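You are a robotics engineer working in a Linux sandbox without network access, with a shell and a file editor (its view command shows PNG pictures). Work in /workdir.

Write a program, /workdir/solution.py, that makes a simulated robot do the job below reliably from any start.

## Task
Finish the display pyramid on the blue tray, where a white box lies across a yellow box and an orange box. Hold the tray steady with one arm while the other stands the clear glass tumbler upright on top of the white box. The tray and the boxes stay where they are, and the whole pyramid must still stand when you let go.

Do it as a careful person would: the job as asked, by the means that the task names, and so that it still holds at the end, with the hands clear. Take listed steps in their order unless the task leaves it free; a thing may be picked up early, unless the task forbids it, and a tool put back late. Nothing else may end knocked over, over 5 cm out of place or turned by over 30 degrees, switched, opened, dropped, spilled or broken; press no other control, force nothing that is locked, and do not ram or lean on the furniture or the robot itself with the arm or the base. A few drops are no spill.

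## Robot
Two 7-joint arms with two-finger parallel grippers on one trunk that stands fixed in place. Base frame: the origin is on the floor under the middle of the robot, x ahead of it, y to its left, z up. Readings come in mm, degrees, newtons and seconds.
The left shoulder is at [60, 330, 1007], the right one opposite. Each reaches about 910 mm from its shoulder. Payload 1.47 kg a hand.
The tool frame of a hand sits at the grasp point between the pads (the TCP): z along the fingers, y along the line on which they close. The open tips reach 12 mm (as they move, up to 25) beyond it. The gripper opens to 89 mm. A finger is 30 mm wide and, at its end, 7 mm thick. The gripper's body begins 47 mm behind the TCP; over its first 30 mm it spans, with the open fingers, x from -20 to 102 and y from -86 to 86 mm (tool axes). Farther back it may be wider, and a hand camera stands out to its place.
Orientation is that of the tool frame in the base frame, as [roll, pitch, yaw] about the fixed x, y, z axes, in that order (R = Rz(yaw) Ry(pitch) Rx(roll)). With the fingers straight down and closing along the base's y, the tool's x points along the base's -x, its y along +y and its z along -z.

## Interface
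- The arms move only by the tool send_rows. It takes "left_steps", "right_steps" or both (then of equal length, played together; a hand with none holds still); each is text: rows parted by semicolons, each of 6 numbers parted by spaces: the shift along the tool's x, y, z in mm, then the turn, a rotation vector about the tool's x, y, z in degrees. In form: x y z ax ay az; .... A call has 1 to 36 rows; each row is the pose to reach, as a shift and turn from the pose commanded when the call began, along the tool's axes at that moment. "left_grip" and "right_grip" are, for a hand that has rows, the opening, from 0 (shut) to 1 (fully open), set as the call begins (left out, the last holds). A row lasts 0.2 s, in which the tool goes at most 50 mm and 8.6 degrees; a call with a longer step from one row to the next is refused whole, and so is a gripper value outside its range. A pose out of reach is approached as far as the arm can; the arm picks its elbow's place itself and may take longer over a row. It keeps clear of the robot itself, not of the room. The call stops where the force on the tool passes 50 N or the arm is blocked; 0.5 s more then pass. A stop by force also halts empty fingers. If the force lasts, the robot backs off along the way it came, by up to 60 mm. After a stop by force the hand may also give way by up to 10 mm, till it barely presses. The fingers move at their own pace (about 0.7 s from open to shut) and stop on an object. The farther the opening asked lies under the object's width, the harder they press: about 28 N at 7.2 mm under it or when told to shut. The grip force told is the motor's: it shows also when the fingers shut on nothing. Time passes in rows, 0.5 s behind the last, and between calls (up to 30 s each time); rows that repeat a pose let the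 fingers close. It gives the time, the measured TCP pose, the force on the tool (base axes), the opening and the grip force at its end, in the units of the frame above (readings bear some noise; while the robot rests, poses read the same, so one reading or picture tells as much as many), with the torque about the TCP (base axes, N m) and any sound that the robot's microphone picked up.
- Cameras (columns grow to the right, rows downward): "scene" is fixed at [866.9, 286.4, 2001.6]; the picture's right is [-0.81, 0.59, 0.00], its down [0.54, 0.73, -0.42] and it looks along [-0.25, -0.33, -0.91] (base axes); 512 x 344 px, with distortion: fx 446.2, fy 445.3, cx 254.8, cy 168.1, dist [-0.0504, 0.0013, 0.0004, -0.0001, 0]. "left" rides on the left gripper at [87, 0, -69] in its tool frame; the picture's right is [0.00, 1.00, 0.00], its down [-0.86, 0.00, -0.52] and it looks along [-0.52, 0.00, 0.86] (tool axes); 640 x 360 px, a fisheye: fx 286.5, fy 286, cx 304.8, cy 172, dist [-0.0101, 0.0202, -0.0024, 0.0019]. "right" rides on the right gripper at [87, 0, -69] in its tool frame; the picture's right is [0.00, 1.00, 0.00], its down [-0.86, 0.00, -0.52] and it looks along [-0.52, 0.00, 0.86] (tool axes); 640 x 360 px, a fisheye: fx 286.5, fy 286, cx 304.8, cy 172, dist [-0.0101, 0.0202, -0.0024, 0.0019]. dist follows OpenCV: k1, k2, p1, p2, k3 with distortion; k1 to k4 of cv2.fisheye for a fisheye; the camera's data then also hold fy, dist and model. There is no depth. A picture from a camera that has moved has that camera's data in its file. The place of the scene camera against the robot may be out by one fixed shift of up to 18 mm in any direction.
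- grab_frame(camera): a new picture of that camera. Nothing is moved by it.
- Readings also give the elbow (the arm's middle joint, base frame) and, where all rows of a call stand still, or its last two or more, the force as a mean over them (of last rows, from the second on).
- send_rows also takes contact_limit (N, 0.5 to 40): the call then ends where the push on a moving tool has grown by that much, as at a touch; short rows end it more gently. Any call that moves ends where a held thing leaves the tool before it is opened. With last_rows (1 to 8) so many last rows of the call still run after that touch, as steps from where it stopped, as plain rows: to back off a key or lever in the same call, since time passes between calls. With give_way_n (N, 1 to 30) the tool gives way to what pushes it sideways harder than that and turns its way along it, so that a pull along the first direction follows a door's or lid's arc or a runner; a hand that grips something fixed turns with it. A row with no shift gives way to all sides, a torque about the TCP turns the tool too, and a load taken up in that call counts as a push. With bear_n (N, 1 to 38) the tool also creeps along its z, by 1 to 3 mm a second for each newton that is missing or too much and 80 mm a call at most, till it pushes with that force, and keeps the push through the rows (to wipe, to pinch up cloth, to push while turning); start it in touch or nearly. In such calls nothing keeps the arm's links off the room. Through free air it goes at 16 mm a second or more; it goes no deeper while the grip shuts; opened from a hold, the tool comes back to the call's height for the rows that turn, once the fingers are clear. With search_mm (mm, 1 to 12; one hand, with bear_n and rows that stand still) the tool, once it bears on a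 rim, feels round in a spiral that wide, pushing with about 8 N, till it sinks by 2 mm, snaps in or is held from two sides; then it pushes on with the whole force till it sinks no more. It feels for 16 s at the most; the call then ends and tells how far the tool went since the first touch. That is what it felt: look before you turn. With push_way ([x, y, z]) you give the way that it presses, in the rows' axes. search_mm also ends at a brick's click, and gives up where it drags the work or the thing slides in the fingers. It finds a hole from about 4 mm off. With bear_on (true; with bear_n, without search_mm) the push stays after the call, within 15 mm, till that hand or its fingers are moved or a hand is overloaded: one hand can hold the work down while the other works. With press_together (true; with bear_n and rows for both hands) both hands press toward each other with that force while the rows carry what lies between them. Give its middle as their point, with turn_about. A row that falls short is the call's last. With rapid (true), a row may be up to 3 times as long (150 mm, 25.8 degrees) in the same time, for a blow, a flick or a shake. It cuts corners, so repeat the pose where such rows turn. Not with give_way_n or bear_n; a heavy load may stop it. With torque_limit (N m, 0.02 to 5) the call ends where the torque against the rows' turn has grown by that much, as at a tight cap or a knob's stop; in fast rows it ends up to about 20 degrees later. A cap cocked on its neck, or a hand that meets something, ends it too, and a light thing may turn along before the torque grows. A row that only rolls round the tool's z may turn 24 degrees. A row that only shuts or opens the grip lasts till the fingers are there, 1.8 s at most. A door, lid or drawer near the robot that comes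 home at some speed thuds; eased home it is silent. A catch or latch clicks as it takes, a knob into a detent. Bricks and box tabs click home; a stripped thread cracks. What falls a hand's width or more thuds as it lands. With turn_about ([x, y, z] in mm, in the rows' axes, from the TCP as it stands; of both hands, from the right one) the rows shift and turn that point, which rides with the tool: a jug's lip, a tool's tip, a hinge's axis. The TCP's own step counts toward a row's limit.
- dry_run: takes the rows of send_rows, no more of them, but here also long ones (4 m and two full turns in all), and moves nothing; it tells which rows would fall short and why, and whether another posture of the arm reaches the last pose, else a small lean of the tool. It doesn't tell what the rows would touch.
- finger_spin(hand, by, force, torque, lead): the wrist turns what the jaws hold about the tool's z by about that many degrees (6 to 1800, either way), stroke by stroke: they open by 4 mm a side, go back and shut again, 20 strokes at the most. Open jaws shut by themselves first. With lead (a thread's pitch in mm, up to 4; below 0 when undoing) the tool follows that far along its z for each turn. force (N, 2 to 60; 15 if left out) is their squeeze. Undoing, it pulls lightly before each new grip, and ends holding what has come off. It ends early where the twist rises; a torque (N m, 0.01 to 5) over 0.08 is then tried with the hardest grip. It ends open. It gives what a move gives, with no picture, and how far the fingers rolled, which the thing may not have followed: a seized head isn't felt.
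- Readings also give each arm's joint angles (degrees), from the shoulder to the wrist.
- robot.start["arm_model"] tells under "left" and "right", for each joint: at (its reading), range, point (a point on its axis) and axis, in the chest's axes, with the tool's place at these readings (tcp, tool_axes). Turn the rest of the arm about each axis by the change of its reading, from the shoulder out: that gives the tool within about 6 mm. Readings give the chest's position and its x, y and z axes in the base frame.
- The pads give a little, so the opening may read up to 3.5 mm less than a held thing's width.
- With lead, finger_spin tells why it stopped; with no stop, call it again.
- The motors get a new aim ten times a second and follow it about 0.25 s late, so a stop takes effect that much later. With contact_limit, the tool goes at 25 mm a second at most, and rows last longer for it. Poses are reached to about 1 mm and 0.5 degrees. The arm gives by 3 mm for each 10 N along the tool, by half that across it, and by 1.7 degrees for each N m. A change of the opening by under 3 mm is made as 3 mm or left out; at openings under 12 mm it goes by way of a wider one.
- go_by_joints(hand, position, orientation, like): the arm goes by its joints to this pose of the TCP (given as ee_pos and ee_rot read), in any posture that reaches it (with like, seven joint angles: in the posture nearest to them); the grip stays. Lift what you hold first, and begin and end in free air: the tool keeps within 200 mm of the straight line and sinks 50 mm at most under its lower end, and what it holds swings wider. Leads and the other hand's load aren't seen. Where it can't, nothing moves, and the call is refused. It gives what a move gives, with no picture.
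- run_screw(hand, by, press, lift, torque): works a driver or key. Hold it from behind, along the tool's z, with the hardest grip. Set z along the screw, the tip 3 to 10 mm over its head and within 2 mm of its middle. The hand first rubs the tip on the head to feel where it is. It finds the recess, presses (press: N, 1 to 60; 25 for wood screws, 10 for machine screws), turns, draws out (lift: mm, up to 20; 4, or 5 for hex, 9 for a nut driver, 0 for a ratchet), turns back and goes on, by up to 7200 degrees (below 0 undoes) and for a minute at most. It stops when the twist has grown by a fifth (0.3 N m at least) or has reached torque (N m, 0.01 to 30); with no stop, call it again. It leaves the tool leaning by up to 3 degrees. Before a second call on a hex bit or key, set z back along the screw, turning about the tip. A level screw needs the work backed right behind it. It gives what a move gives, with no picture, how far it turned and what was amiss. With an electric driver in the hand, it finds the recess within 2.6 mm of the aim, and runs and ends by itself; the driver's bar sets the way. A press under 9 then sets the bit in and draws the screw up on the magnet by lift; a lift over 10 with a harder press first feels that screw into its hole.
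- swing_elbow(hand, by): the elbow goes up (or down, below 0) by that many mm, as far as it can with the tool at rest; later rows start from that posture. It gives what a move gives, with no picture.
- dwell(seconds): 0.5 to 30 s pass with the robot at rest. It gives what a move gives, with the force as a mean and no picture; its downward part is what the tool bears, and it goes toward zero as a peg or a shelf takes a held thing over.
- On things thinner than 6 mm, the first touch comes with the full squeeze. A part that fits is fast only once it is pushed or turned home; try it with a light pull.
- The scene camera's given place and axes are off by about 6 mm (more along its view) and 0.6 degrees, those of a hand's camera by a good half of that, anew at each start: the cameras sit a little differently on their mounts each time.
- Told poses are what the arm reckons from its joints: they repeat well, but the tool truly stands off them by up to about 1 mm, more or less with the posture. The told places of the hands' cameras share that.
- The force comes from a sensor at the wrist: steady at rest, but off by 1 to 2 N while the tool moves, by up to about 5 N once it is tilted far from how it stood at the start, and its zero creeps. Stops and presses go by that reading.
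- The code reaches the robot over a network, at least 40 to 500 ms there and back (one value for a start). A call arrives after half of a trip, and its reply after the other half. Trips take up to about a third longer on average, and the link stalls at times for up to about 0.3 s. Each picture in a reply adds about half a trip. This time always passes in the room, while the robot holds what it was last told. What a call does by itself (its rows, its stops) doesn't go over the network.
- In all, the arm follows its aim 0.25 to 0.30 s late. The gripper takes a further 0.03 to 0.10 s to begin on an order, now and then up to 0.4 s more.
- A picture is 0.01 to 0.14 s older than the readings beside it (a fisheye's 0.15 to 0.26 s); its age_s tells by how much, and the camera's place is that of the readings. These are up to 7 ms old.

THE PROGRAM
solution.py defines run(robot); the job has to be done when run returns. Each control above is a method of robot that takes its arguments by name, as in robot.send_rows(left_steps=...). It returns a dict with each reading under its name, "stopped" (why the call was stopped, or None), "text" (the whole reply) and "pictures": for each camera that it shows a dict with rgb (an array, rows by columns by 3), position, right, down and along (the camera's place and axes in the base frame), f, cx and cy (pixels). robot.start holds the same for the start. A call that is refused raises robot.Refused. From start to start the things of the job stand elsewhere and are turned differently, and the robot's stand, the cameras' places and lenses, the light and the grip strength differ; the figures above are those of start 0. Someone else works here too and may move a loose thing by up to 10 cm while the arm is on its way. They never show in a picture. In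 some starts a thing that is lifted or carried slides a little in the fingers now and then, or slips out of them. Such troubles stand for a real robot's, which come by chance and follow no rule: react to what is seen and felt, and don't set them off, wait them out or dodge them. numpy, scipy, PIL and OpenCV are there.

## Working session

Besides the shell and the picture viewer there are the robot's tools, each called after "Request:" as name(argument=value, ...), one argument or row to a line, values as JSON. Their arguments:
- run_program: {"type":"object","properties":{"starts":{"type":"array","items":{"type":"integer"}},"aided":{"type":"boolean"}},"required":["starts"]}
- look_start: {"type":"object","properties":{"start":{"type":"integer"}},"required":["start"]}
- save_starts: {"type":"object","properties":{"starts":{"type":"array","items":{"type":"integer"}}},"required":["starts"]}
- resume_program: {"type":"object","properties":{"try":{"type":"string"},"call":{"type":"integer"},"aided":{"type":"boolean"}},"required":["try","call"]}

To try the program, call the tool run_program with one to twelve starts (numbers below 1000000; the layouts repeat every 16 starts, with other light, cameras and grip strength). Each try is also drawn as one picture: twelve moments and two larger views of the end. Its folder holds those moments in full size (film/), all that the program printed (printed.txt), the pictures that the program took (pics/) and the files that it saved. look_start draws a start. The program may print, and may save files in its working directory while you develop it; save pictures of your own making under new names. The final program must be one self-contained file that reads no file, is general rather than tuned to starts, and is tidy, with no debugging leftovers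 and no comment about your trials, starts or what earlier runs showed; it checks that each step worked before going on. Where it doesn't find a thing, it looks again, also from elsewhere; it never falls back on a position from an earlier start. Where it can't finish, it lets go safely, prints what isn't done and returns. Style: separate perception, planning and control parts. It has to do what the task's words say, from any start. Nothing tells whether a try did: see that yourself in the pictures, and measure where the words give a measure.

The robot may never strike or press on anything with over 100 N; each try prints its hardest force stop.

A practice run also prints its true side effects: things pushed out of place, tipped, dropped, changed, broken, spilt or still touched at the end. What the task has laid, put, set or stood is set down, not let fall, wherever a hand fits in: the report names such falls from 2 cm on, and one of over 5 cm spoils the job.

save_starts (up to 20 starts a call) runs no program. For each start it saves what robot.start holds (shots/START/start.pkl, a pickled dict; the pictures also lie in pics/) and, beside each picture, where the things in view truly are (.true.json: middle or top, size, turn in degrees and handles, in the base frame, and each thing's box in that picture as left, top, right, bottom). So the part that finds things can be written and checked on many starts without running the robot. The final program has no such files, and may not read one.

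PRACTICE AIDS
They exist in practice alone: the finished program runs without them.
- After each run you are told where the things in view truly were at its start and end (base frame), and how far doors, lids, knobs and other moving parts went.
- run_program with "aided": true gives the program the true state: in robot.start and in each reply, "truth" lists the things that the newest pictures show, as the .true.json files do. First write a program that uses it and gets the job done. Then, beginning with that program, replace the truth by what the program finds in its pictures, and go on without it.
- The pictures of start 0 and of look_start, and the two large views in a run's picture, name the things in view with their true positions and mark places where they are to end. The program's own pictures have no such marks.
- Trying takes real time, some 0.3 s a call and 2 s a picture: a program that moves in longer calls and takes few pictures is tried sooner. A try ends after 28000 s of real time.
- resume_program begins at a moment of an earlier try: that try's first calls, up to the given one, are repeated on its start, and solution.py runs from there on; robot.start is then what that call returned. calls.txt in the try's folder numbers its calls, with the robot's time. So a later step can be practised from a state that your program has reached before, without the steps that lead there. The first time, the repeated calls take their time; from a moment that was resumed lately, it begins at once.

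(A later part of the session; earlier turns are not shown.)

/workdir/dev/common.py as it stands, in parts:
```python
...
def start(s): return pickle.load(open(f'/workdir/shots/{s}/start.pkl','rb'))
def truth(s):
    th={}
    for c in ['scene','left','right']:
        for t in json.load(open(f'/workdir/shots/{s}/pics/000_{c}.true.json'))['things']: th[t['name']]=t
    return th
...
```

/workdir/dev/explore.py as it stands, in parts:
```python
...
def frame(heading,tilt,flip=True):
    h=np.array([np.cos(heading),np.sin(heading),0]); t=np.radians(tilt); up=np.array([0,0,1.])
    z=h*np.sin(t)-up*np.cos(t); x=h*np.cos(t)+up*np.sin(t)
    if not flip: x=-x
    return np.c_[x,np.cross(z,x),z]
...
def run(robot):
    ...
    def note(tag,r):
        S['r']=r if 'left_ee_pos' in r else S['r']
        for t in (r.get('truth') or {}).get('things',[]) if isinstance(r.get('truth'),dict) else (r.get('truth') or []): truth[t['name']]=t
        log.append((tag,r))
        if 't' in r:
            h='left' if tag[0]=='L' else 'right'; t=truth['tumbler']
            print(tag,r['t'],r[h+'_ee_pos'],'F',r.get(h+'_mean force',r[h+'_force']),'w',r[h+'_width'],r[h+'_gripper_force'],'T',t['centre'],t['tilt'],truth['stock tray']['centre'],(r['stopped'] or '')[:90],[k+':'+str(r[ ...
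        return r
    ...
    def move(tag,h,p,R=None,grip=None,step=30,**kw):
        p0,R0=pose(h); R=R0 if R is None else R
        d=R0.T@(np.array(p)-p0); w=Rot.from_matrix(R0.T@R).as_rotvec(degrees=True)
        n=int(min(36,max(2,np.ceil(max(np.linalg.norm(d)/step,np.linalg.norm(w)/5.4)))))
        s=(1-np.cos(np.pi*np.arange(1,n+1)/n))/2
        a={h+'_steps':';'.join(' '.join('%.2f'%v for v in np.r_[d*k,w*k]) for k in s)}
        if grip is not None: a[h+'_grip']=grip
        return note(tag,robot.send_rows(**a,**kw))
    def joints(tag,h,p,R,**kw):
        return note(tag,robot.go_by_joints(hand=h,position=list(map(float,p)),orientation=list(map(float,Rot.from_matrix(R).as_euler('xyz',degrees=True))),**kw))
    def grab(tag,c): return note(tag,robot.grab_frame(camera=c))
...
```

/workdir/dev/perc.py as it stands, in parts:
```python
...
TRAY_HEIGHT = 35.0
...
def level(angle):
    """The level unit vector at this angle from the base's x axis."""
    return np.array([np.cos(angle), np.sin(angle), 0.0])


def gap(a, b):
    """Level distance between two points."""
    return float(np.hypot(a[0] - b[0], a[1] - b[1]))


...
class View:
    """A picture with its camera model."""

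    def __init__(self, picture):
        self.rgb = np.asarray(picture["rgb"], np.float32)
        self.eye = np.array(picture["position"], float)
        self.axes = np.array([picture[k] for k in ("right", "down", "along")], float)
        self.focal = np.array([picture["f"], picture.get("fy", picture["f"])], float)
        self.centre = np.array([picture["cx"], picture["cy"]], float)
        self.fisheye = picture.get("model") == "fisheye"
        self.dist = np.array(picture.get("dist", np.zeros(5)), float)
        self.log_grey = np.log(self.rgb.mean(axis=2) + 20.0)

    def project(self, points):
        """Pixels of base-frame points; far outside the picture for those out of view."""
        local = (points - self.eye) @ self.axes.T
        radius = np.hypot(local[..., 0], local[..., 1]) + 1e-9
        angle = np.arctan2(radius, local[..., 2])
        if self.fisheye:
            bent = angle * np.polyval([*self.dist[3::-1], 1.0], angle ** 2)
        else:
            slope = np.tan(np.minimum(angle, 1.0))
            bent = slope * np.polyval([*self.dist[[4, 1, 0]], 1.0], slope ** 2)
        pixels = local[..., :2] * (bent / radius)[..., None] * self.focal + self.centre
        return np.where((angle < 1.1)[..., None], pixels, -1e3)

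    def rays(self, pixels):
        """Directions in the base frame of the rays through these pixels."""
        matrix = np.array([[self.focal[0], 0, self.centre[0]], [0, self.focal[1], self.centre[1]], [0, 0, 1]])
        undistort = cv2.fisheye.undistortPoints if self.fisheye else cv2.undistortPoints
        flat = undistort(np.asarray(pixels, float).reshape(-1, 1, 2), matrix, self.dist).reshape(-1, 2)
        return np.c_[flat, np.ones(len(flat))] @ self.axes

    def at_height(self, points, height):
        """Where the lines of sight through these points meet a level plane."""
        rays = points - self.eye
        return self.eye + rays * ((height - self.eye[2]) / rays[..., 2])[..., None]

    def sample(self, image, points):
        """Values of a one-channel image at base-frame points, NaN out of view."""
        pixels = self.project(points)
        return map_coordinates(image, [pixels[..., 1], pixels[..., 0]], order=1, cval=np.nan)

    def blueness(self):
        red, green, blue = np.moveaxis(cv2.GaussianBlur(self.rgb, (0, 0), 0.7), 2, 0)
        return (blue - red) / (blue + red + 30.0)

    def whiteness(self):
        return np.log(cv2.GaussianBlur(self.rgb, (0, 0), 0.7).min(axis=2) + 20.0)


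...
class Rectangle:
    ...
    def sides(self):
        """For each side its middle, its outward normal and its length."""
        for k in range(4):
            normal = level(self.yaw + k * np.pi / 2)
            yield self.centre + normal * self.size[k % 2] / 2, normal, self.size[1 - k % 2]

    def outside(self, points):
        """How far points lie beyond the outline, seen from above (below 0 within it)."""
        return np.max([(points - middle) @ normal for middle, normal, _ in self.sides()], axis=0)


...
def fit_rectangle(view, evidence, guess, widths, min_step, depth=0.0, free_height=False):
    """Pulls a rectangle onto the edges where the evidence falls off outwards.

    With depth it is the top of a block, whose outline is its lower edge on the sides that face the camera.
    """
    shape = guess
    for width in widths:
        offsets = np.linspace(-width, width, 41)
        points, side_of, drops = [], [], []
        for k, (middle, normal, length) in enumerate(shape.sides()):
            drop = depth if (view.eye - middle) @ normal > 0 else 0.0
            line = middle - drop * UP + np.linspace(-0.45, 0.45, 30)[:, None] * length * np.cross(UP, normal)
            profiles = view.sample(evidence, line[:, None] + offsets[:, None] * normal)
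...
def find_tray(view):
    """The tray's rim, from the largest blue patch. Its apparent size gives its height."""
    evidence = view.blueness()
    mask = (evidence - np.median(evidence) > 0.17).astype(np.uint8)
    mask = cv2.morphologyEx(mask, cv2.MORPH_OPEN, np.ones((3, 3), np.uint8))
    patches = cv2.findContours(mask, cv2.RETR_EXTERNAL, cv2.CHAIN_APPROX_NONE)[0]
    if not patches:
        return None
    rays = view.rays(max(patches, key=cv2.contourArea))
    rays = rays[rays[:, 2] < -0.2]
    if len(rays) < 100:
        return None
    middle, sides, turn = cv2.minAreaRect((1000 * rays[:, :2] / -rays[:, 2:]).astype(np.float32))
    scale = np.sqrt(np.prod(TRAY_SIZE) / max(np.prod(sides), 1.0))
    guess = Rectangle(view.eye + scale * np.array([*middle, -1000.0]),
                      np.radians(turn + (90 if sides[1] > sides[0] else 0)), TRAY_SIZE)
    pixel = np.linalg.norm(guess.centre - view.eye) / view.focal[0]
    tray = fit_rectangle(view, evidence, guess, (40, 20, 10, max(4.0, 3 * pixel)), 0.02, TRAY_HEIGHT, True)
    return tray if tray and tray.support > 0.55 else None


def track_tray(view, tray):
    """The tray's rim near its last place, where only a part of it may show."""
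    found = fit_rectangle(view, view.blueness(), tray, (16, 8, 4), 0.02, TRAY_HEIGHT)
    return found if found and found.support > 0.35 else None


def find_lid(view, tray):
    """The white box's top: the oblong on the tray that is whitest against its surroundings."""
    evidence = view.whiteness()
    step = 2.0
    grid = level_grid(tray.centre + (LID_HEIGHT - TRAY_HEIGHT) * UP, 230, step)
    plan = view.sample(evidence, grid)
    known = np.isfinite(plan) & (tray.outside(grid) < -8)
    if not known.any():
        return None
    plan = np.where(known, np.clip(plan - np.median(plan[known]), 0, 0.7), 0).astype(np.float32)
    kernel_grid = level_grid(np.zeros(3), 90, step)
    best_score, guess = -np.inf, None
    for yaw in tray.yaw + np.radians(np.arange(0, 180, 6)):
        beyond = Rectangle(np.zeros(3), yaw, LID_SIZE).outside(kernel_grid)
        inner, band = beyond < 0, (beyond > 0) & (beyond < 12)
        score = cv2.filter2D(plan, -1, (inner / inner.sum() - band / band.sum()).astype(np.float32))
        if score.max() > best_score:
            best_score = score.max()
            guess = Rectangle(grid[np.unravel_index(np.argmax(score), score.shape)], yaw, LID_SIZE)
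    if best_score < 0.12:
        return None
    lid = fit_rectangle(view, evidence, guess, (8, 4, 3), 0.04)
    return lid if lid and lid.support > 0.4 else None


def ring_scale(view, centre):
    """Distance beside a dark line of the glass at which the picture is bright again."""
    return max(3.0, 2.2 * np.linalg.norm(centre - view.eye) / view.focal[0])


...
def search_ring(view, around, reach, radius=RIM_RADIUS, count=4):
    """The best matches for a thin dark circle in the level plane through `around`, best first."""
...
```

View /workdir/dev/z.png

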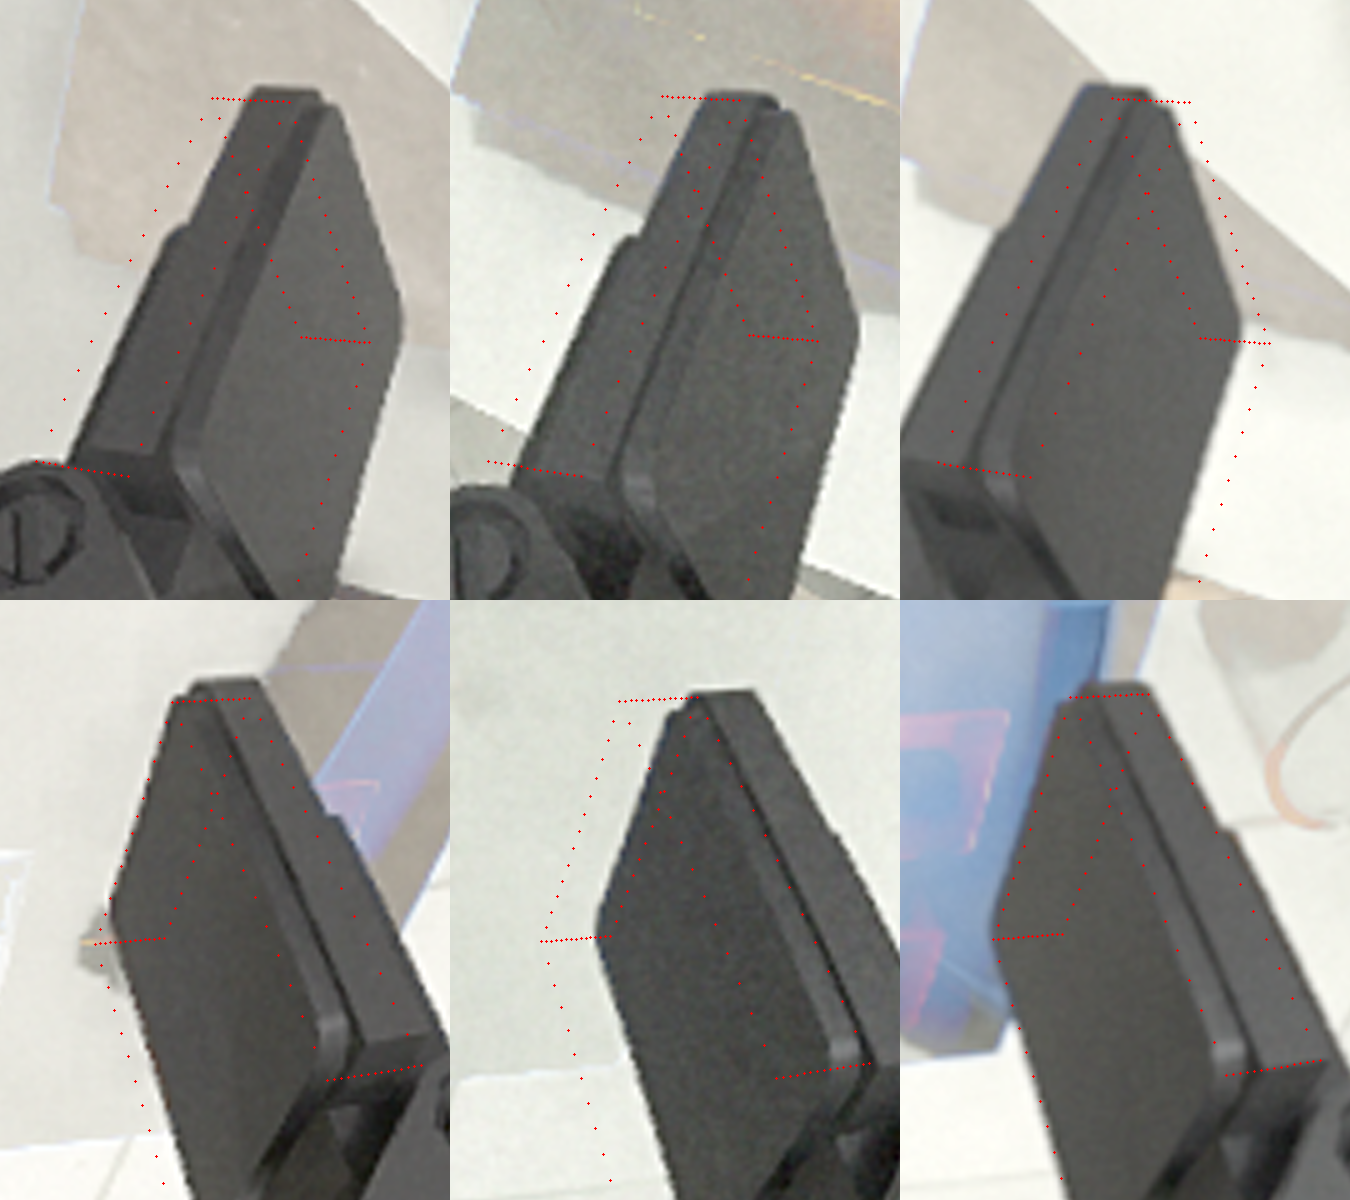

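```bash
cd /workdir/dev; python3 - <<'EOF'
s=open('perc.py').read()
s=s.replace('''    def __init__(self, picture):
        self.rgb = np.asarray(picture["rgb"], np.float32)
        self.eye = np.array(picture["position"], float)
        self.axes = np.array([picture[k] for k in ("right", "down", "along")], float)
''','''    def __init__(self, picture, mount_error=(0.0, 0.0, 0.0)):
        self.rgb = np.asarray(picture["rgb"], np.float32)
        self.axes = np.array([picture[k] for k in ("right", "down", "along")], float)
        self.eye = np.array(picture["position"], float) + np.asarray(mount_error) @ self.axes
''')
s=s.replace('''self.log_grey = np.log(self.rgb.mean(axis=2) + 20.0)''','''self.log_grey = np.log((self.rgb.mean(axis=2) + self.rgb.max(axis=2)) / 2 + 20.0)''')
s=s.replace('''        red, green, blue = np.moveaxis(cv2.GaussianBlur(self.rgb, (0, 0), 0.7), 2, 0)
        return (blue - red) / (blue + red + 30.0)
''','''        red, _, blue = np.moveaxis(cv2.GaussianBlur(self.rgb, (0, 0), 0.7), 2, 0)
        return (blue - red) / (blue + red + 30.0)

    def blue_excess(self):
        """Like blueness, but linear in the colour, so that blur leaves an edge where it is."""
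        red, blue = self.rgb[..., 0], self.rgb[..., 2]
        return (blue * np.median((red + 20) / (blue + 20)) - red) / np.percentile(blue, 80)
''')
s=s.replace('''        return np.log(cv2.GaussianBlur(self.rgb, (0, 0), 0.7).min(axis=2) + 20.0)
''','''        rgb = self.rgb + 20.0
        rgb = rgb * np.median(rgb.mean(axis=2, keepdims=True) / rgb, axis=(0, 1))
        return (2 * rgb.min(axis=2) - rgb.max(axis=2)) / np.percentile(rgb, 80)
''')
s=s.replace('''    tray = fit_rectangle(view, evidence, guess, (40, 20, 10, max(4.0, 3 * pixel)), 0.02, TRAY_HEIGHT, True)
''','''    tray = fit_rectangle(view, evidence, guess, (40, 20, 10), 0.02, TRAY_HEIGHT, True)
    tray = tray and fit_rectangle(view, view.blue_excess(), tray, [max(4.0, 3 * pixel)] * 2, 0.01, TRAY_HEIGHT, True)
''')
s+='''

def find_mount_error(pictures, tool_to_camera, opening):
    """How far a hand camera sits off its told place (in its own axes), from the outline of the open fingers."""
    view = View(dict(pictures[0], position=np.zeros(3), right=(1, 0, 0), down=(0, 1, 0), along=(0, 0, 1)))
    brightest = np.max([np.max(picture["rgb"], axis=2) for picture in pictures], axis=0).astype(np.float32)
    inner, outer, half, tip = opening / 2 + P[0], opening / 2 + P[1], P[2], P[3]
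    edges = [((half, inner + 3, tip), (half, outer - 1, tip), (0, 0, 1)),
             ((half, outer, tip - 2), (half, outer, tip - 12), (0, 1, 0)),
             ((half - 4, inner, tip), (4 - half, inner, tip), (0, -1, 0)),
             ((-half, inner, tip - 4), (-half, inner, tip - 22), (0, -1, 0))]
    points = np.vstack([np.linspace(a, b, 6) * (1, side, 1) for a, b, _ in edges for side in (-1, 1)])
    normals = np.vstack([np.tile(n, (6, 1)) * (1, side, 1) for _, _, n in edges for side in (-1, 1)])
    within, beyond = tool_to_camera(points - 0.6 * normals), tool_to_camera(points + 0.6 * normals)
    image = np.log(cv2.GaussianBlur(brightest, (0, 0), 0.7) + 20)
    error = np.zeros(3)
    for step in (1.0, 0.2):
        steps = np.arange(-10, 11) * step
        trials = error + np.stack(np.meshgrid(steps, steps, steps), axis=-1).reshape(-1, 1, 3)
        contrast = np.nan_to_num(view.sample(image, beyond - trials) - view.sample(image, within - trials))
        score = np.tanh(contrast / 0.7).mean(axis=1)
        error = trials[np.argmax(score), 0]
    return error, score.max()
P=[0,7,15,12]
'''
open('perc.py','w').write(s)
EOF
cat > t4.py <<'EOF'
from common import *
import perc
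from perc import *
np.set_printoptions(precision=1,suppress=True)
def t2c(d,h):
    p=d['pictures'][h]; R=Rotation.from_euler('xyz',d[h+'_ee_rot'],degrees=True).as_matrix(); P=np.array(d[h+'_ee_pos']); A=np.array([p[k] for k in('right','down','along')])
    return lambda x:(P+x@R.T-p['position'])@A.T
if __name__=='__main__':
  for PP in ([0,7,15,12],[0,7.5,15,12],[0,6.5,15,12],[0.5,7,15,12],[0.5,7.5,15,12],[0,7,14,12],[0,7,16,12]):
    perc.P[:]=PP; E=[]
    for s in range(16):
        d=start(s)
        for h in('left','right'):
            e,sc=find_mount_error([d['pictures'][h]],t2c(d,h),d[h+'_width']); E.append([*e,100*sc])
    E=np.array(E); print(PP,E.mean(0),E.std(0),E.min(0),E.max(0))
EOF
python3 t4.py
cat > t2.py <<'EOF'
from common import *
from perc import *
from t4 import t2c
import glob
np.set_printoptions(precision=1,suppress=True)
for run in sorted(glob.glob('../runs/004*')):
    S=list(steps(run)); d=S[0][4]
    for tags in (('start',),('start','overtray'),('start','overtray','hover')):
        e,sc=find_mount_error([p for tag,c,p,t,r in S if c=='right' and tag in tags],t2c(d,'right'),d['right_width']); print(run,e,round(sc,2))
    for tag,c,p,t,r in S:
        if c!='right' or tag in('start','park','open','held','end','closed','lifted'): continue
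        v=View(p,e); Y=np.array(t['stock tray']['centre'])+[0,0,18]; T=np.array(t['tumbler']['centre'])+[0,0,46]; W=np.array(t['valve box']['centre'])+[0,0,18]
        out=f' {tag:8s}{c[0]}'
        if tag=='overtray':
            tr=find_tray(v); out+=f' tray {tr.centre-Y} {np.degrees(tr.yaw):.1f} {tr.support:.2f}'; tr0=tr
        if tag in('overtray','carried','back2','lhover','ldown1','down'):
            tr=track_tray(v,tr0); out+=' trk '+('None' if tr is None else f'{tr.centre-Y} {tr.support:.2f}')
            l=find_lid(v,tr or tr0); out+=' lid '+('None' if l is None else f'{l.centre-W} {np.degrees(l.yaw):.1f} {l.support:.2f}')
        if c=='right' and tag!='overtray':
            R=search_ring(v,T,30,count=2); out+=f' G {R[0].centre-T} {R[0].support:.2f}' if R else ' G None'
        print(out)
EOF
python3 t2.py
```

```text
[0, 7, 15, 12] [-0.3 -0.1  1.7 65.3] [1.9 2.2 3.8 8.2] [-5.2 -4.8 -6.4 47.1] [ 4.8  4.8 10.4 81.3]
[0, 7.5, 15, 12] [-0.3 -0.3  1.2 64.8] [1.9 2.3 3.9 8.1] [-5.2 -5.2 -7.  46.2] [ 4.8  4.6 10.  80.6]
[0, 6.5, 15, 12] [-0.3  0.1  2.2 63.5] [1.9 2.2 3.8 8.2] [-5.2 -4.8 -5.8 46.3] [ 4.8  4.8 10.8 79.2]
[0.5, 7, 15, 12] [-0.3 -0.1  1.  62.6] [1.9 2.3 3.8 8.1] [-5.2 -5.  -7.  46. ] [ 4.8  4.8  9.6 78.1]
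[0.5, 7.5, 15, 12] [-0.3 -0.3  0.5 65.2] [1.9 2.3 3.9 8.2] [-5.2 -5.2 -7.6 47.3] [ 4.8  4.6  9.4 81.2]
[0, 7, 14, 12] [-0.3  0.6  1.8 63.1] [1.8 2.2 3.9 7.6] [-5.2 -4.2 -6.2 47.7] [ 4.6  5.4 10.6 78.2]
[0, 7, 16, 12] [-0.3 -0.9  1.5 58. ] [1.9 2.3 3.8 7.2] [-5.4 -5.6 -6.8 41.1] [ 4.8  4.  10.2 70.9]
../runs/004_start0 [-1.8  1.  -4. ] 0.65
../runs/004_start0 [-1.8  1.  -4. ] 0.76
../runs/004_start0 [-1.8  1.  -4. ] 0.77
 overtrayr tray [ 2.8 -0.5 -1.3] 90.4 0.87 trk [ 0.3 -2.7 -1.3] 0.63 lid [ 2.3 -0.1 -1.3] 180.5 0.93
 hover   r G [ 0.8  0.1 -0.1] 1.00
 pre     r G [ 0.8  5.5 -1.7] 0.69
 pre     r G [ 0.7 -0.3 -2.4] 0.99
 pre     r G [ 0.  -0.  -2.1] 0.96
 in      r G [-0.  -0.1 -2.8] 0.79
 carried r trk [ 0.5 -3.  -1.3] 0.39 lid [ 2.4 -0.5 -1.3] 180.1 0.54 G [-0.  -0.5 -2. ] 0.58
 down    r trk [-0.8 -2.5 -1.3] 0.42 lid None G [ 0.2 -0.5 -2.5] 0.59
 back    r G [ 1.8  0.6 -1.9] 0.91
 back2   r trk [ 0.2 -2.2 -1.3] 0.57 lid [ 2.1 -0.5 -1.3] 179.8 0.70 G [-1.1  0.7  2.1] 0.68
../runs/004_start12 [-5.2  0.6  0.6] 0.77
../runs/004_start12 [-5.2  0.6  0.8] 0.81
../runs/004_start12 [-5.2  0.6  0.8] 0.83
 overtrayr tray [ 1.3 -0.1 -2.5] 89.9 0.92 trk [-1.  -2.2 -2.5] 0.67 lid [ 1.   0.3 -2.5] 179.9 0.97
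 hover   r G [-0.3  0.8 -0.1] 1.00
 pre     r G [-4.1  8.  -0.7] 0.79
 pre     r G [ 0.9  1.1 -1.6] 1.00
 pre     r G [ 0.9  0.8 -1.7] 0.98
 in      r G [ 0.7  0.7 -2. ] 0.68
 carried r trk [-0.9 -1.7 -2.5] 0.49 lid [ 0.5 -0.2 -2.5] 179.9 0.87 G None
 down    r trk [-0.2 -0.3 -2.5] 0.53 lid [ 0.9  0.3 -2.5] 180.2 0.76 G None
 back    r G None
 back2   r trk [-0.6 -2.1 -2.5] 0.61 lid [ 1.6 -0.3 -2.5] 180.0 0.97 G [  3.9 -13.6   4. ] 0.33
../runs/004_start4 [1.  2.2 2.2] 0.75
../runs/004_start4 [1.  2.2 2.2] 0.78
../runs/004_start4 [1.  2.2 2.2] 0.78
 overtrayr tray [-0.5  1.2 -3.1] 89.9 0.87 trk [-3.3 -1.1 -3.1] 0.62 lid [-0.7  1.1 -3.1] 180.1 1.00
 hover   r G [-0.5  0.5 -2.9] 1.00
 pre     r G [ 0.4  0.3 -3.3] 0.99
 in      r G [ 0.1  0.1 -2.8] 0.68
 carried r trk [-2.1 -0.6 -3.1] 0.53 lid [ 0.5 -0.5 -3.1] 180.8 0.46 G [-0.1 -0.  -2.6] 0.56
 down    r trk [-0.8  0.2 -3.1] 0.51 lid None G [-2.2 -0.6  3.5] 0.47
 back    r G [ 0.2 -0.  -3. ] 0.86
 back2   r trk [-2.5 -0.4 -3.1] 0.52 lid [ 0.1  0.6 -3.1] 179.4 0.78 G [-2.6 -0.1  1.1] 0.66
../runs/004_start8 [2.2 1.8 1.4] 0.78
../runs/004_start8 [2.2 1.8 1.4] 0.79
../runs/004_start8 [2.2 1.8 1.2] 0.76
 overtrayr tray [-0.5  0.2 -3.7] 89.7 0.87 trk [-3.5 -2.  -3.7] 0.62 lid [-0.7  0.4 -3.7] 180.0 0.98
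 hover   r G [-0.5  0.  -3. ] 0.91
 pre     r G [-0.2  0.4 -3.4] 0.97
 in      r G [-0.7  1.  -2.5] 0.70
 carried r trk [-2.1  0.1 -3.7] 0.53 lid [ 0.4  0.2 -3.7] 180.7 0.51 G [-0.1  0.2 -2.8] 0.60
 down    r trk [-1.9 -0.2 -3.7] 0.52 lid [-0.1 -0.2 -3.7] 180.6 0.42 G [ 0.1  0.2 -2.8] 0.61
 back    r G [ 0.6  0.3 -3.6] 0.86
 back2   r trk [-3.  -1.1 -3.7] 0.57 lid [-0.3  0.1 -3.7] 179.1 0.75 G [-2.5  0.2 -0.4] 0.60
```

```bash
cd /workdir/dev; cat > main.py <<'EOF'
"""Stands the glass tumbler on the white box while the other hand holds the blue tray.

The hand nearer to the white box (the placer) takes the glass, with its fingers leaning forward and
its camera above, and brings it over the box. The other hand (the holder) pinches the tray's wall
and keeps hold of it until the glass stands free. Lengths are in mm, forces in N.
"""
from dataclasses import dataclass, replace

import cv2
import numpy as np
from scipy.ndimage import gaussian_filter1d, map_coordinates
from scipy.optimize import least_squares
from scipy.spatial.transform import Rotation

UP = np.array([0.0, 0.0, 1.0])

# Sizes of the things; heights count from the counter.
TRAY_SIZE = np.array([360.0, 270.0])
TRAY_HEIGHT = 35.0
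TRAY_WALL = 3.0
LID_SIZE = np.array([135.0, 68.0])
LID_HEIGHT = 39.0
OPEN_BOX_HEIGHT = 48.0
GLASS_HEIGHT = 92.0
RIM_RADIUS = 38.0
FOOT_RADIUS = 34.0

# Sizes of the robot.
FINGER_HALF_WIDTH = 15.0
FINGER_TIP = 12.0
FINGER_FACES = (0.7, 7.8)  # inner and outer face, beyond half the opening
TOOL_LENGTH = 247.0
WRIST_OFFSET = 76.0
WRIST_REACH = 649.0

# How the job is done.
GLASS_LEAN = 45.0
TRAY_LEAN = 25.0
GRASP_DEPTH = 20.0
GRASP_SETBACK = 2.0
GLASS_GRIP = 0.75
TRAY_OPENING = 0.35
CARRY_CLEARANCE = 20.0
ATTEMPTS = 8


class Trouble(Exception):
    """A step did not work; the message says what was seen or felt."""


def level(angle):
    """The level unit vector at this angle from the base's x axis."""
    return np.array([np.cos(angle), np.sin(angle), 0.0])


def bearing(vector):
    return np.arctan2(vector[1], vector[0])


def gap(a, b):
    """Level distance between two points."""
    return float(np.hypot(a[0] - b[0], a[1] - b[1]))


def at_z(point, height):
    return np.array([point[0], point[1], height])


# ---------------------------------------------------------------------------
# Perception
# ---------------------------------------------------------------------------

class View:
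    """A picture with its camera model."""

    def __init__(self, picture, mount_error=(0.0, 0.0, 0.0)):
        self.rgb = np.asarray(picture["rgb"], np.float32)
        self.axes = np.array([picture[k] for k in ("right", "down", "along")], float)
        self.eye = np.array(picture["position"], float) + np.asarray(mount_error) @ self.axes
        self.focal = np.array([picture["f"], picture.get("fy", picture["f"])], float)
        self.centre = np.array([picture["cx"], picture["cy"]], float)
        self.fisheye = picture.get("model") == "fisheye"
        self.dist = np.array(picture.get("dist", np.zeros(5)), float)
        self.log_grey = np.log((self.rgb.mean(axis=2) + self.rgb.max(axis=2)) / 2 + 20.0)

    def project(self, points):
        """Pixels of base-frame points; far outside the picture for those out of view."""
        local = (points - self.eye) @ self.axes.T
        radius = np.hypot(local[..., 0], local[..., 1]) + 1e-9
        angle = np.arctan2(radius, local[..., 2])
        if self.fisheye:
            bent = angle * np.polyval([*self.dist[3::-1], 1.0], angle ** 2)
        else:
            slope = np.tan(np.minimum(angle, 1.0))
            bent = slope * np.polyval([*self.dist[[4, 1, 0]], 1.0], slope ** 2)
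        pixels = local[..., :2] * (bent / radius)[..., None] * self.focal + self.centre
        return np.where((angle < 1.1)[..., None], pixels, -1e3)

    def rays(self, pixels):
        """Directions in the base frame of the rays through these pixels."""
        matrix = np.array([[self.focal[0], 0, self.centre[0]], [0, self.focal[1], self.centre[1]], [0, 0, 1]])
        undistort = cv2.fisheye.undistortPoints if self.fisheye else cv2.undistortPoints
        flat = undistort(np.asarray(pixels, float).reshape(-1, 1, 2), matrix, self.dist).reshape(-1, 2)
        return np.c_[flat, np.ones(len(flat))] @ self.axes

    def at_height(self, points, height):
        """Where the lines of sight through these points meet a level plane."""
        rays = points - self.eye
        return self.eye + rays * np.asarray((height - self.eye[2]) / rays[..., 2])[..., None]

    def pixel_size(self, point):
        return np.linalg.norm(point - self.eye) / self.focal[0]

    def sample(self, image, points):
        """Values of a one-channel image at base-frame points, NaN out of view."""
        pixels = self.project(points)
        return map_coordinates(image, [pixels[..., 1], pixels[..., 0]], order=1, cval=np.nan)

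    def blueness(self):
        """High on the tray, in light and in shade."""
        red, _, blue = np.moveaxis(cv2.GaussianBlur(self.rgb, (0, 0), 0.7), 2, 0)
        return (blue - red) / (blue + red + 30.0)

    def blue_excess(self):
        """Like blueness, but linear in the colour, so that blur leaves an edge where it is."""
        red, blue = self.rgb[..., 0], self.rgb[..., 2]
        return (blue * np.median((red + 20) / (blue + 20)) - red) / np.percentile(blue, 80)

    def whiteness(self):
        """High where the picture is bright and colourless, whatever the camera's colour cast."""
        rgb = self.rgb + 20.0
        rgb = rgb * np.median(rgb.mean(axis=2, keepdims=True) / rgb, axis=(0, 1))
        return (2 * rgb.min(axis=2) - rgb.max(axis=2)) / np.percentile(rgb, 80)


@dataclass
class Rectangle:
    """A level rectangle (the tray's rim, the white box's lid) and the share of its outline that was seen."""
    centre: np.ndarray
    yaw: float
    size: np.ndarray
    support: float = 0.0

    def sides(self):
        """For each side its middle, its outward normal and its length."""
        for k in range(4):
            normal = level(self.yaw + k * np.pi / 2)
            yield self.centre + normal * self.size[k % 2] / 2, normal, self.size[1 - k % 2]

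    def outside(self, points):
        """How far points lie beyond the outline, seen from above (below 0 within it)."""
        return np.max([(points - middle) @ normal for middle, normal, _ in self.sides()], axis=0)


@dataclass
class Ring:
    """A level circle of the glass and the share of it that shows as a dark line."""
    centre: np.ndarray
    support: float


def level_grid(centre, half_width, step):
    offsets = np.arange(-half_width, half_width + step / 2, step)
    x, y = np.meshgrid(offsets, offsets, indexing="ij")
    return centre + np.stack([x, y, np.zeros_like(x)], axis=-1)


def lattice(*counts):
    """All whole-numbered points from -count to count along each axis."""
    return np.stack(np.meshgrid(*(np.arange(-n, n + 1.0) for n in counts)), axis=-1).reshape(-1, len(counts))


def find_mount_error(pictures, tool_to_camera, opening):
    """How far a hand camera sits off its told place, in its own axes, from the outline of the open fingers."""
    view = View(dict(pictures[0], position=np.zeros(3), right=(1, 0, 0), down=(0, 1, 0), along=(0, 0, 1)))
    brightest = np.max([np.max(picture["rgb"], axis=2) for picture in pictures], axis=0).astype(np.float32)
    image = np.log(cv2.GaussianBlur(brightest, (0, 0), 0.7) + 20)
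    inner, outer = opening / 2 + np.array(FINGER_FACES)
    half, tip = FINGER_HALF_WIDTH, FINGER_TIP
    edges = [((half, inner + 3, tip), (half, outer - 1, tip), (0, 0, 1)),
             ((half, outer, tip - 2), (half, outer, tip - 12), (0, 1, 0)),
             ((half - 4, inner, tip), (4 - half, inner, tip), (0, -1, 0)),
             ((-half, inner, tip - 4), (-half, inner, tip - 22), (0, -1, 0))]
    points = np.vstack([np.linspace(a, b, 6) * (1, side, 1) for a, b, _ in edges for side in (-1, 1)])
    normals = np.vstack([np.tile(n, (6, 1)) * (1, side, 1) for _, _, n in edges for side in (-1, 1)])
    within, beyond = tool_to_camera(points - 0.6 * normals), tool_to_camera(points + 0.6 * normals)
    error = np.zeros(3)
    for step in (1.0, 0.2):
        trials = (error + step * lattice(10, 10, 12))[:, None]
        contrast = np.nan_to_num(view.sample(image, beyond - trials) - view.sample(image, within - trials))
        score = np.tanh(contrast / 0.7).mean(axis=1)
        error = trials[np.argmax(score), 0]
    return error if score.max() > 0.3 else None


def edge_points(view, evidence, line, normal, width, min_step):
    """Points within `width` of a line at which the evidence falls most steeply along the normal."""
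    offsets = np.linspace(-width, width, 41)
    profiles = view.sample(evidence, line[:, None] + offsets[:, None] * normal)
    blur = max(2.0, 8 * view.pixel_size(line.mean(axis=0)) / width)
    fall = np.nan_to_num(-blur * gaussian_filter1d(profiles, blur, axis=1, order=1, mode="nearest"))
    best = np.argmax(fall[:, 1:-1], axis=1) + 1
    before, peak, after = (fall[np.arange(len(line)), best + k] for k in (-1, 0, 1))
    between = np.clip(0.5 * (before - after) / np.minimum(before - 2 * peak + after, -1e-9), -1, 1)
    return (line + (offsets[best] + between * width / 20)[:, None] * normal)[peak > min_step]


def fit_rectangle(view, evidence, shape, widths, min_step, depth=0.0, free_height=False):
    """Pulls a rectangle onto the edges where the evidence falls off outwards.

    With depth it is the top of a block, whose outline is its lower edge on the sides that face the camera.
    """
    along = np.linspace(-0.45, 0.45, 30)[:, None]

    def moved(change):
        return replace(shape, centre=shape.centre + change[:3] * [1, 1, free_height], yaw=shape.yaw + change[3] / 100)

    def misfit(change, edges):
        trial = moved(change)
        return np.concatenate([(view.at_height(points, trial.centre[2] - drop) - middle) @ normal
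                               for (middle, normal, _), (points, drop) in zip(trial.sides(), edges)] + [0.01 * change])

    for width in widths:
        edges = []
        for middle, normal, length in shape.sides():
            drop = depth if (view.eye - middle) @ normal > 0 else 0.0
            line = middle - drop * UP + along * length * np.cross(UP, normal)
            edges.append((edge_points(view, evidence, line, normal, width, min_step), drop))
        fit = least_squares(misfit, np.zeros(4), loss="cauchy", f_scale=width / 6, args=(edges,))
        shape = replace(moved(fit.x), support=np.sum(np.abs(fit.fun[:-4]) < width / 2.5) / (4 * len(along)))
    return shape


def fit_tray(view, guess, widths, free_height):
    rough = fit_rectangle(view, view.blueness(), guess, widths, 0.02, TRAY_HEIGHT, free_height)
    fine = max(4.0, 3 * view.pixel_size(guess.centre))
    return fit_rectangle(view, view.blue_excess(), rough, (fine, fine), 0.01, TRAY_HEIGHT, free_height)


def find_tray(view):
    """The tray's rim, from the largest blue patch. Its apparent size gives its height."""
    evidence = view.blueness()
    mask = (evidence - np.median(evidence) > 0.17).astype(np.uint8)
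    mask = cv2.morphologyEx(mask, cv2.MORPH_OPEN, np.ones((3, 3), np.uint8))
    patches = cv2.findContours(mask, cv2.RETR_EXTERNAL, cv2.CHAIN_APPROX_NONE)[0]
    if not patches:
        return None
    rays = view.rays(max(patches, key=cv2.contourArea))
    rays = rays[rays[:, 2] < -0.2]
    if len(rays) < 100:
        return None
    middle, sides, turn = cv2.minAreaRect((1000 * rays[:, :2] / -rays[:, 2:]).astype(np.float32))
    scale = np.sqrt(np.prod(TRAY_SIZE) / max(np.prod(sides), 1.0))
    guess = Rectangle(view.eye + scale * np.array([*middle, -1000.0]),
                      np.radians(turn + (90 if sides[1] > sides[0] else 0)), TRAY_SIZE)
    tray = fit_tray(view, guess, (40, 20, 10), free_height=True)
    return tray if tray.support > 0.55 else None


def track_tray(view, tray):
    """The tray's rim near its last place, where only a part of it may show."""
    found = fit_tray(view, tray, (16, 8), free_height=False)
    return found if found.support > 0.35 else None


def find_lid(view, tray):
    """The white box's top: the oblong on the tray that is whitest against its surroundings."""
    evidence = view.whiteness()
    step = 2.0
    grid = level_grid(tray.centre + (LID_HEIGHT - TRAY_HEIGHT) * UP, 230, step)
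    plan = view.sample(evidence, grid)
    known = np.isfinite(plan) & (tray.outside(grid) < -8)
    if not known.any():
        return None
    plan = np.where(known, np.clip(plan - np.median(plan[known]), 0, 0.7), 0).astype(np.float32)
    kernel_grid = level_grid(np.zeros(3), 90, step)
    best_score, guess = 0.1, None
    for yaw in tray.yaw + np.radians(np.arange(0, 180, 6)):
        beyond = Rectangle(np.zeros(3), yaw, LID_SIZE).outside(kernel_grid)
        inner, band = beyond < 0, (beyond > 0) & (beyond < 12)
        score = cv2.filter2D(plan, -1, (inner / inner.sum() - band / band.sum()).astype(np.float32))
        if score.max() > best_score:
            best_score = score.max()
            guess = Rectangle(grid[np.unravel_index(np.argmax(score), score.shape)], yaw, LID_SIZE)
    return guess and fit_rectangle(view, evidence, guess, (6, 4, 3), 0.03)


SPOKES = np.array([level(angle) for angle in np.linspace(0, 2 * np.pi, 60, endpoint=False)])


def line_margin(view, centre):
    """Distance beside a dark line of the glass at which the picture is bright again."""
    return max(2.5, 2.2 * view.pixel_size(centre))


def fit_ring(view, guess, radius, margin, span=(3, 3, 4)):
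    """Moves a level circle across and along the line of sight until it lies on a thin dark line."""
    image = cv2.GaussianBlur(view.log_grey, (0, 0), max(0.5, 0.2 * margin / view.pixel_size(guess)))
    sight = (guess - view.eye) / radius
    centre = guess
    for step, counts in ((margin / 3, span), (margin / 9, (3, 3, 3))):
        trials = centre + step * lattice(*counts) @ np.array([(1, 0, 0), (0, 1, 0), sight / 2])
        inside, on, outside = (view.sample(image, trials[:, None] + SPOKES * (radius + k * margin)) for k in (-1, 0, 1))
        depth = np.nan_to_num(np.minimum(inside, outside) - on).clip(0)
        best = np.argmax((depth / (depth + 0.25)).mean(axis=1))
        centre = trials[best]
    return Ring(centre, float(np.mean(depth[best] > 0.05)))


def search_rim(view, around, reach):
    """The best match for the glass's rim within `reach` of a point and about at its height."""
    margin = line_margin(view, around)
    step = margin / 3
    border = int(np.ceil((RIM_RADIUS + margin) / step)) + 1
    grid = level_grid(around, reach + border * step, step)
    plan = cv2.GaussianBlur(view.sample(view.log_grey, grid).astype(np.float32), (0, 0), 0.7)
    size = len(plan) - 2 * border

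    def shifted(offset):
        i, j = np.round(offset[:2] / step).astype(int) + border
        return plan[i:i + size, j:j + size]

    score = np.zeros((size, size), np.float32)
    for spoke in SPOKES:
        inside, on, outside = (shifted(spoke * (RIM_RADIUS + k * margin)) for k in (-1, 0, 1))
        score += np.clip(np.nan_to_num(np.minimum(inside, outside) - on), 0, 0.15)
    rings = []
    for _ in range(3):
        i, j = np.unravel_index(np.argmax(score), score.shape)
        cv2.circle(score, (int(j), int(i)), int(15 / step), 0.0, -1)
        rings.append(fit_ring(view, grid[i + border, j + border], RIM_RADIUS, margin))
    return max(rings, key=lambda ring: ring.support)


def find_standing_glass(view, around, reach, floors):
    """The middle of the rim of the glass, standing upright at one of these heights."""
    found = []
    for floor in floors:
        height = floor + GLASS_HEIGHT
        ring = search_rim(view, at_z(around, height), reach)
        if ring.support > 0.6 and abs(ring.centre[2] - height) < 2 + 0.035 * np.linalg.norm(ring.centre - view.eye):
            found.append(Ring(view.at_height(ring.centre, height), ring.support))
    return max(found, key=lambda ring: ring.support).centre if found else None


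def find_rim_in_hand(view, expected):
    """The middle of the rim of the glass between the fingers, where it may have slid down."""
    ring = fit_ring(view, expected - 8 * UP, RIM_RADIUS, line_margin(view, expected), span=(10, 10, 18))
    return ring.centre if ring.support > 0.4 else None


# ---------------------------------------------------------------------------
# Planning
# ---------------------------------------------------------------------------

def leaning(heading, lean):
    """Tool axes with the fingers leaning from straight down towards a heading, and the camera above them."""
    ahead, angle = level(heading), np.radians(lean)
    x = ahead * np.cos(angle) + UP * np.sin(angle)
    z = ahead * np.sin(angle) - UP * np.cos(angle)
    return np.column_stack([x, np.cross(z, x), z])


@dataclass
class Pose:
    position: np.ndarray
    rotation: np.ndarray

    def shifted(self, back=0.0, up=0.0):
        """The same pose, drawn back level against the tool's heading, and raised."""
        ahead = np.cross(UP, self.rotation[:, 1])
        return Pose(self.position - back * ahead + up * UP, self.rotation)

    def to_tool(self, point):
        return (point - self.position) @ self.rotation

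    def to_base(self, point):
        return self.position + point @ self.rotation.T


def spare_reach(shoulder, pose):
    """How much farther the arm could stretch in this pose."""
    offset = pose.to_tool(shoulder) + [0, 0, TOOL_LENGTH]
    return WRIST_REACH - np.hypot(np.hypot(*offset[:2]) - WRIST_OFFSET, offset[2])


def grasp_pose(shoulder, rim):
    """Fingers on both sides of the glass just under its rim, coming from the shoulder."""
    return Pose(rim - GRASP_DEPTH * UP, leaning(bearing(rim - shoulder), GLASS_LEAN)).shifted(back=GRASP_SETBACK)


def can_grasp(shoulder, rim, spare=8.0):
    return spare_reach(shoulder, grasp_pose(shoulder, rim)) > spare


def carrying_pose(shoulder, foot_in_tool, foot):
    """The pose that has the foot of the held glass at this point."""
    rotation = leaning(bearing(foot - shoulder), GLASS_LEAN)
    return Pose(foot - rotation @ foot_in_tool, rotation)


def overlook_pose(shoulder, point, height):
    """The hand that far above a point, which lies ahead of the fingers in its picture."""
    return Pose(point, leaning(bearing(point - shoulder), GLASS_LEAN)).shifted(back=0.35 * height, up=height)


def parking_pose(shoulder, counter):
    """High up before the arm's own shoulder, out of the other arm's way."""
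    position = at_z(shoulder + [330, 90 * np.sign(shoulder[1]), 0], counter + 350)
    return Pose(position, leaning(bearing(position - shoulder), TRAY_LEAN))


def pinch_pose(tray, lid, holder_shoulder, placer_shoulder):
    """Fingers astride the tray's wall: near a corner, within reach and as far as can be from the other arm."""
    arm_line = np.linspace(placer_shoulder, lid.centre, 50)
    options = []
    for middle, normal, length in tray.sides():
        along = np.cross(UP, normal)
        for end in (-1, 1):
            point = middle + end * (length / 2 - 50) * along - TRAY_WALL / 2 * normal + 4 * UP
            heading = bearing(along * np.sign(along @ (point - holder_shoulder)))
            pose = Pose(point, leaning(heading, TRAY_LEAN))
            if spare_reach(holder_shoulder, pose) > 15:
                options.append((min(gap(point, other) for other in arm_line), pose))
    room, pose = max(options, key=lambda option: option[0], default=(0, None))
    if room < 165:
        raise Trouble("the free hand cannot reach the tray clear of the other arm")
    return pose


def way_to_tray(start, tray, lid):
    """Level points from `start` straight towards the white box, as far as the glass stays clear of the tray."""
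    points = np.linspace(start, at_z(lid.centre, start[2]), 100)
    return points[np.cumprod(tray.outside(points) > RIM_RADIUS + 20).astype(bool)]


def lookouts(shoulder, around, counter):
    """Poses within reach from which the hand camera covers the counter round a point."""
    for offset in [(0, 0), (0, 200), (0, -200), (0, 400), (0, -400), (150, 100), (150, -100)]:
        pose = overlook_pose(shoulder, at_z(around + [*offset, 0], counter), 300)
        if spare_reach(shoulder, pose) > 20 and gap(pose.position, shoulder) > 400:
            yield pose


# ---------------------------------------------------------------------------
# Control
# ---------------------------------------------------------------------------

class Link:
    """The robot with its latest readings."""

    def __init__(self, robot):
        self.robot = robot
        self.readings = robot.start

    def call(self, control, **arguments):
        try:
            self.readings = getattr(self.robot, control)(**arguments)
        except self.robot.Refused as refusal:
            raise Trouble(f"{control} was refused: {refusal}") from refusal
        return self.readings["stopped"]

    def picture(self, camera):
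        return self.robot.grab_frame(camera=camera)["pictures"][camera]


class Arm:
    """One arm with its gripper and its camera."""

    def __init__(self, link, name):
        self.link, self.name = link, name
        start = link.robot.start
        model = start["arm_model"][name]
        self.shoulder = np.array(start["chest position"]) + np.array(model["point"][0]) @ np.array(start["chest axes"])
        self.swivel_sign = np.sign(model["axis"][0][2])
        self.start_picture, self.start_pose = start["pictures"][name], self.pose
        self.mount_error = None

    def reading(self, name):
        return self.link.readings[f"{self.name}_{name}"]

    @property
    def pose(self):
        return Pose(np.array(self.reading("ee_pos"), float),
                    Rotation.from_euler("xyz", self.reading("ee_rot"), degrees=True).as_matrix())

    @property
    def load(self):
        """The upward force on the tool."""
        return self.link.readings.get(f"{self.name}_mean force", self.reading("force"))[2]

    def grips(self, least, most):
        return least < self.reading("width") < most and self.reading("gripper_force") > 8

    @property
    def has_glass(self):
        return self.grips(2 * FOOT_RADIUS + 2, 2 * RIM_RADIUS + 8)

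    @property
    def has_tray(self):
        return self.grips(TRAY_WALL - 2, TRAY_WALL + 4)

    def look(self):
        """A new view from the hand camera, whose mount is measured against the fingers while they are open."""
        picture = self.link.picture(self.name)
        if self.mount_error is None and self.reading("width") > 85:
            told = View(self.start_picture)
            self.mount_error = find_mount_error(
                [picture, self.start_picture], lambda points: (self.start_pose.to_base(points) - told.eye) @ told.axes.T,
                self.reading("width"))
        return View(picture, np.zeros(3) if self.mount_error is None else self.mount_error)

    def send(self, rows, grip=None, **options):
        options[f"{self.name}_steps"] = "; ".join(" ".join(f"{value:.2f}" for value in row) for row in rows)
        if grip is not None:
            options[f"{self.name}_grip"] = grip
        return self.link.call("send_rows", **options)

    def glide(self, goal, speed=140.0, **options):
        """Goes straight towards a pose, easing in and out. Tells why the robot stopped early, if it did."""
        here = self.pose
        shift = here.to_tool(goal.position)
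        turn = Rotation.from_matrix(here.rotation.T @ goal.rotation).as_rotvec(degrees=True)
        count = int(np.clip(np.ceil(max(np.linalg.norm(shift) / (0.2 * speed), np.linalg.norm(turn) / 5)), 2, 34))
        shares = np.r_[(1 - np.cos(np.pi * np.arange(1, count + 1) / count)) / 2, 1, 1]
        return self.send(np.outer(shares, np.r_[shift, turn]), **options)

    def check_arrival(self, goal, stopped):
        if stopped:
            raise Trouble(str(stopped))
        miss = np.linalg.norm(self.pose.position - goal.position)
        if miss > 6:
            raise Trouble(f"the {self.name} hand stayed {miss:.0f} mm short of its goal")

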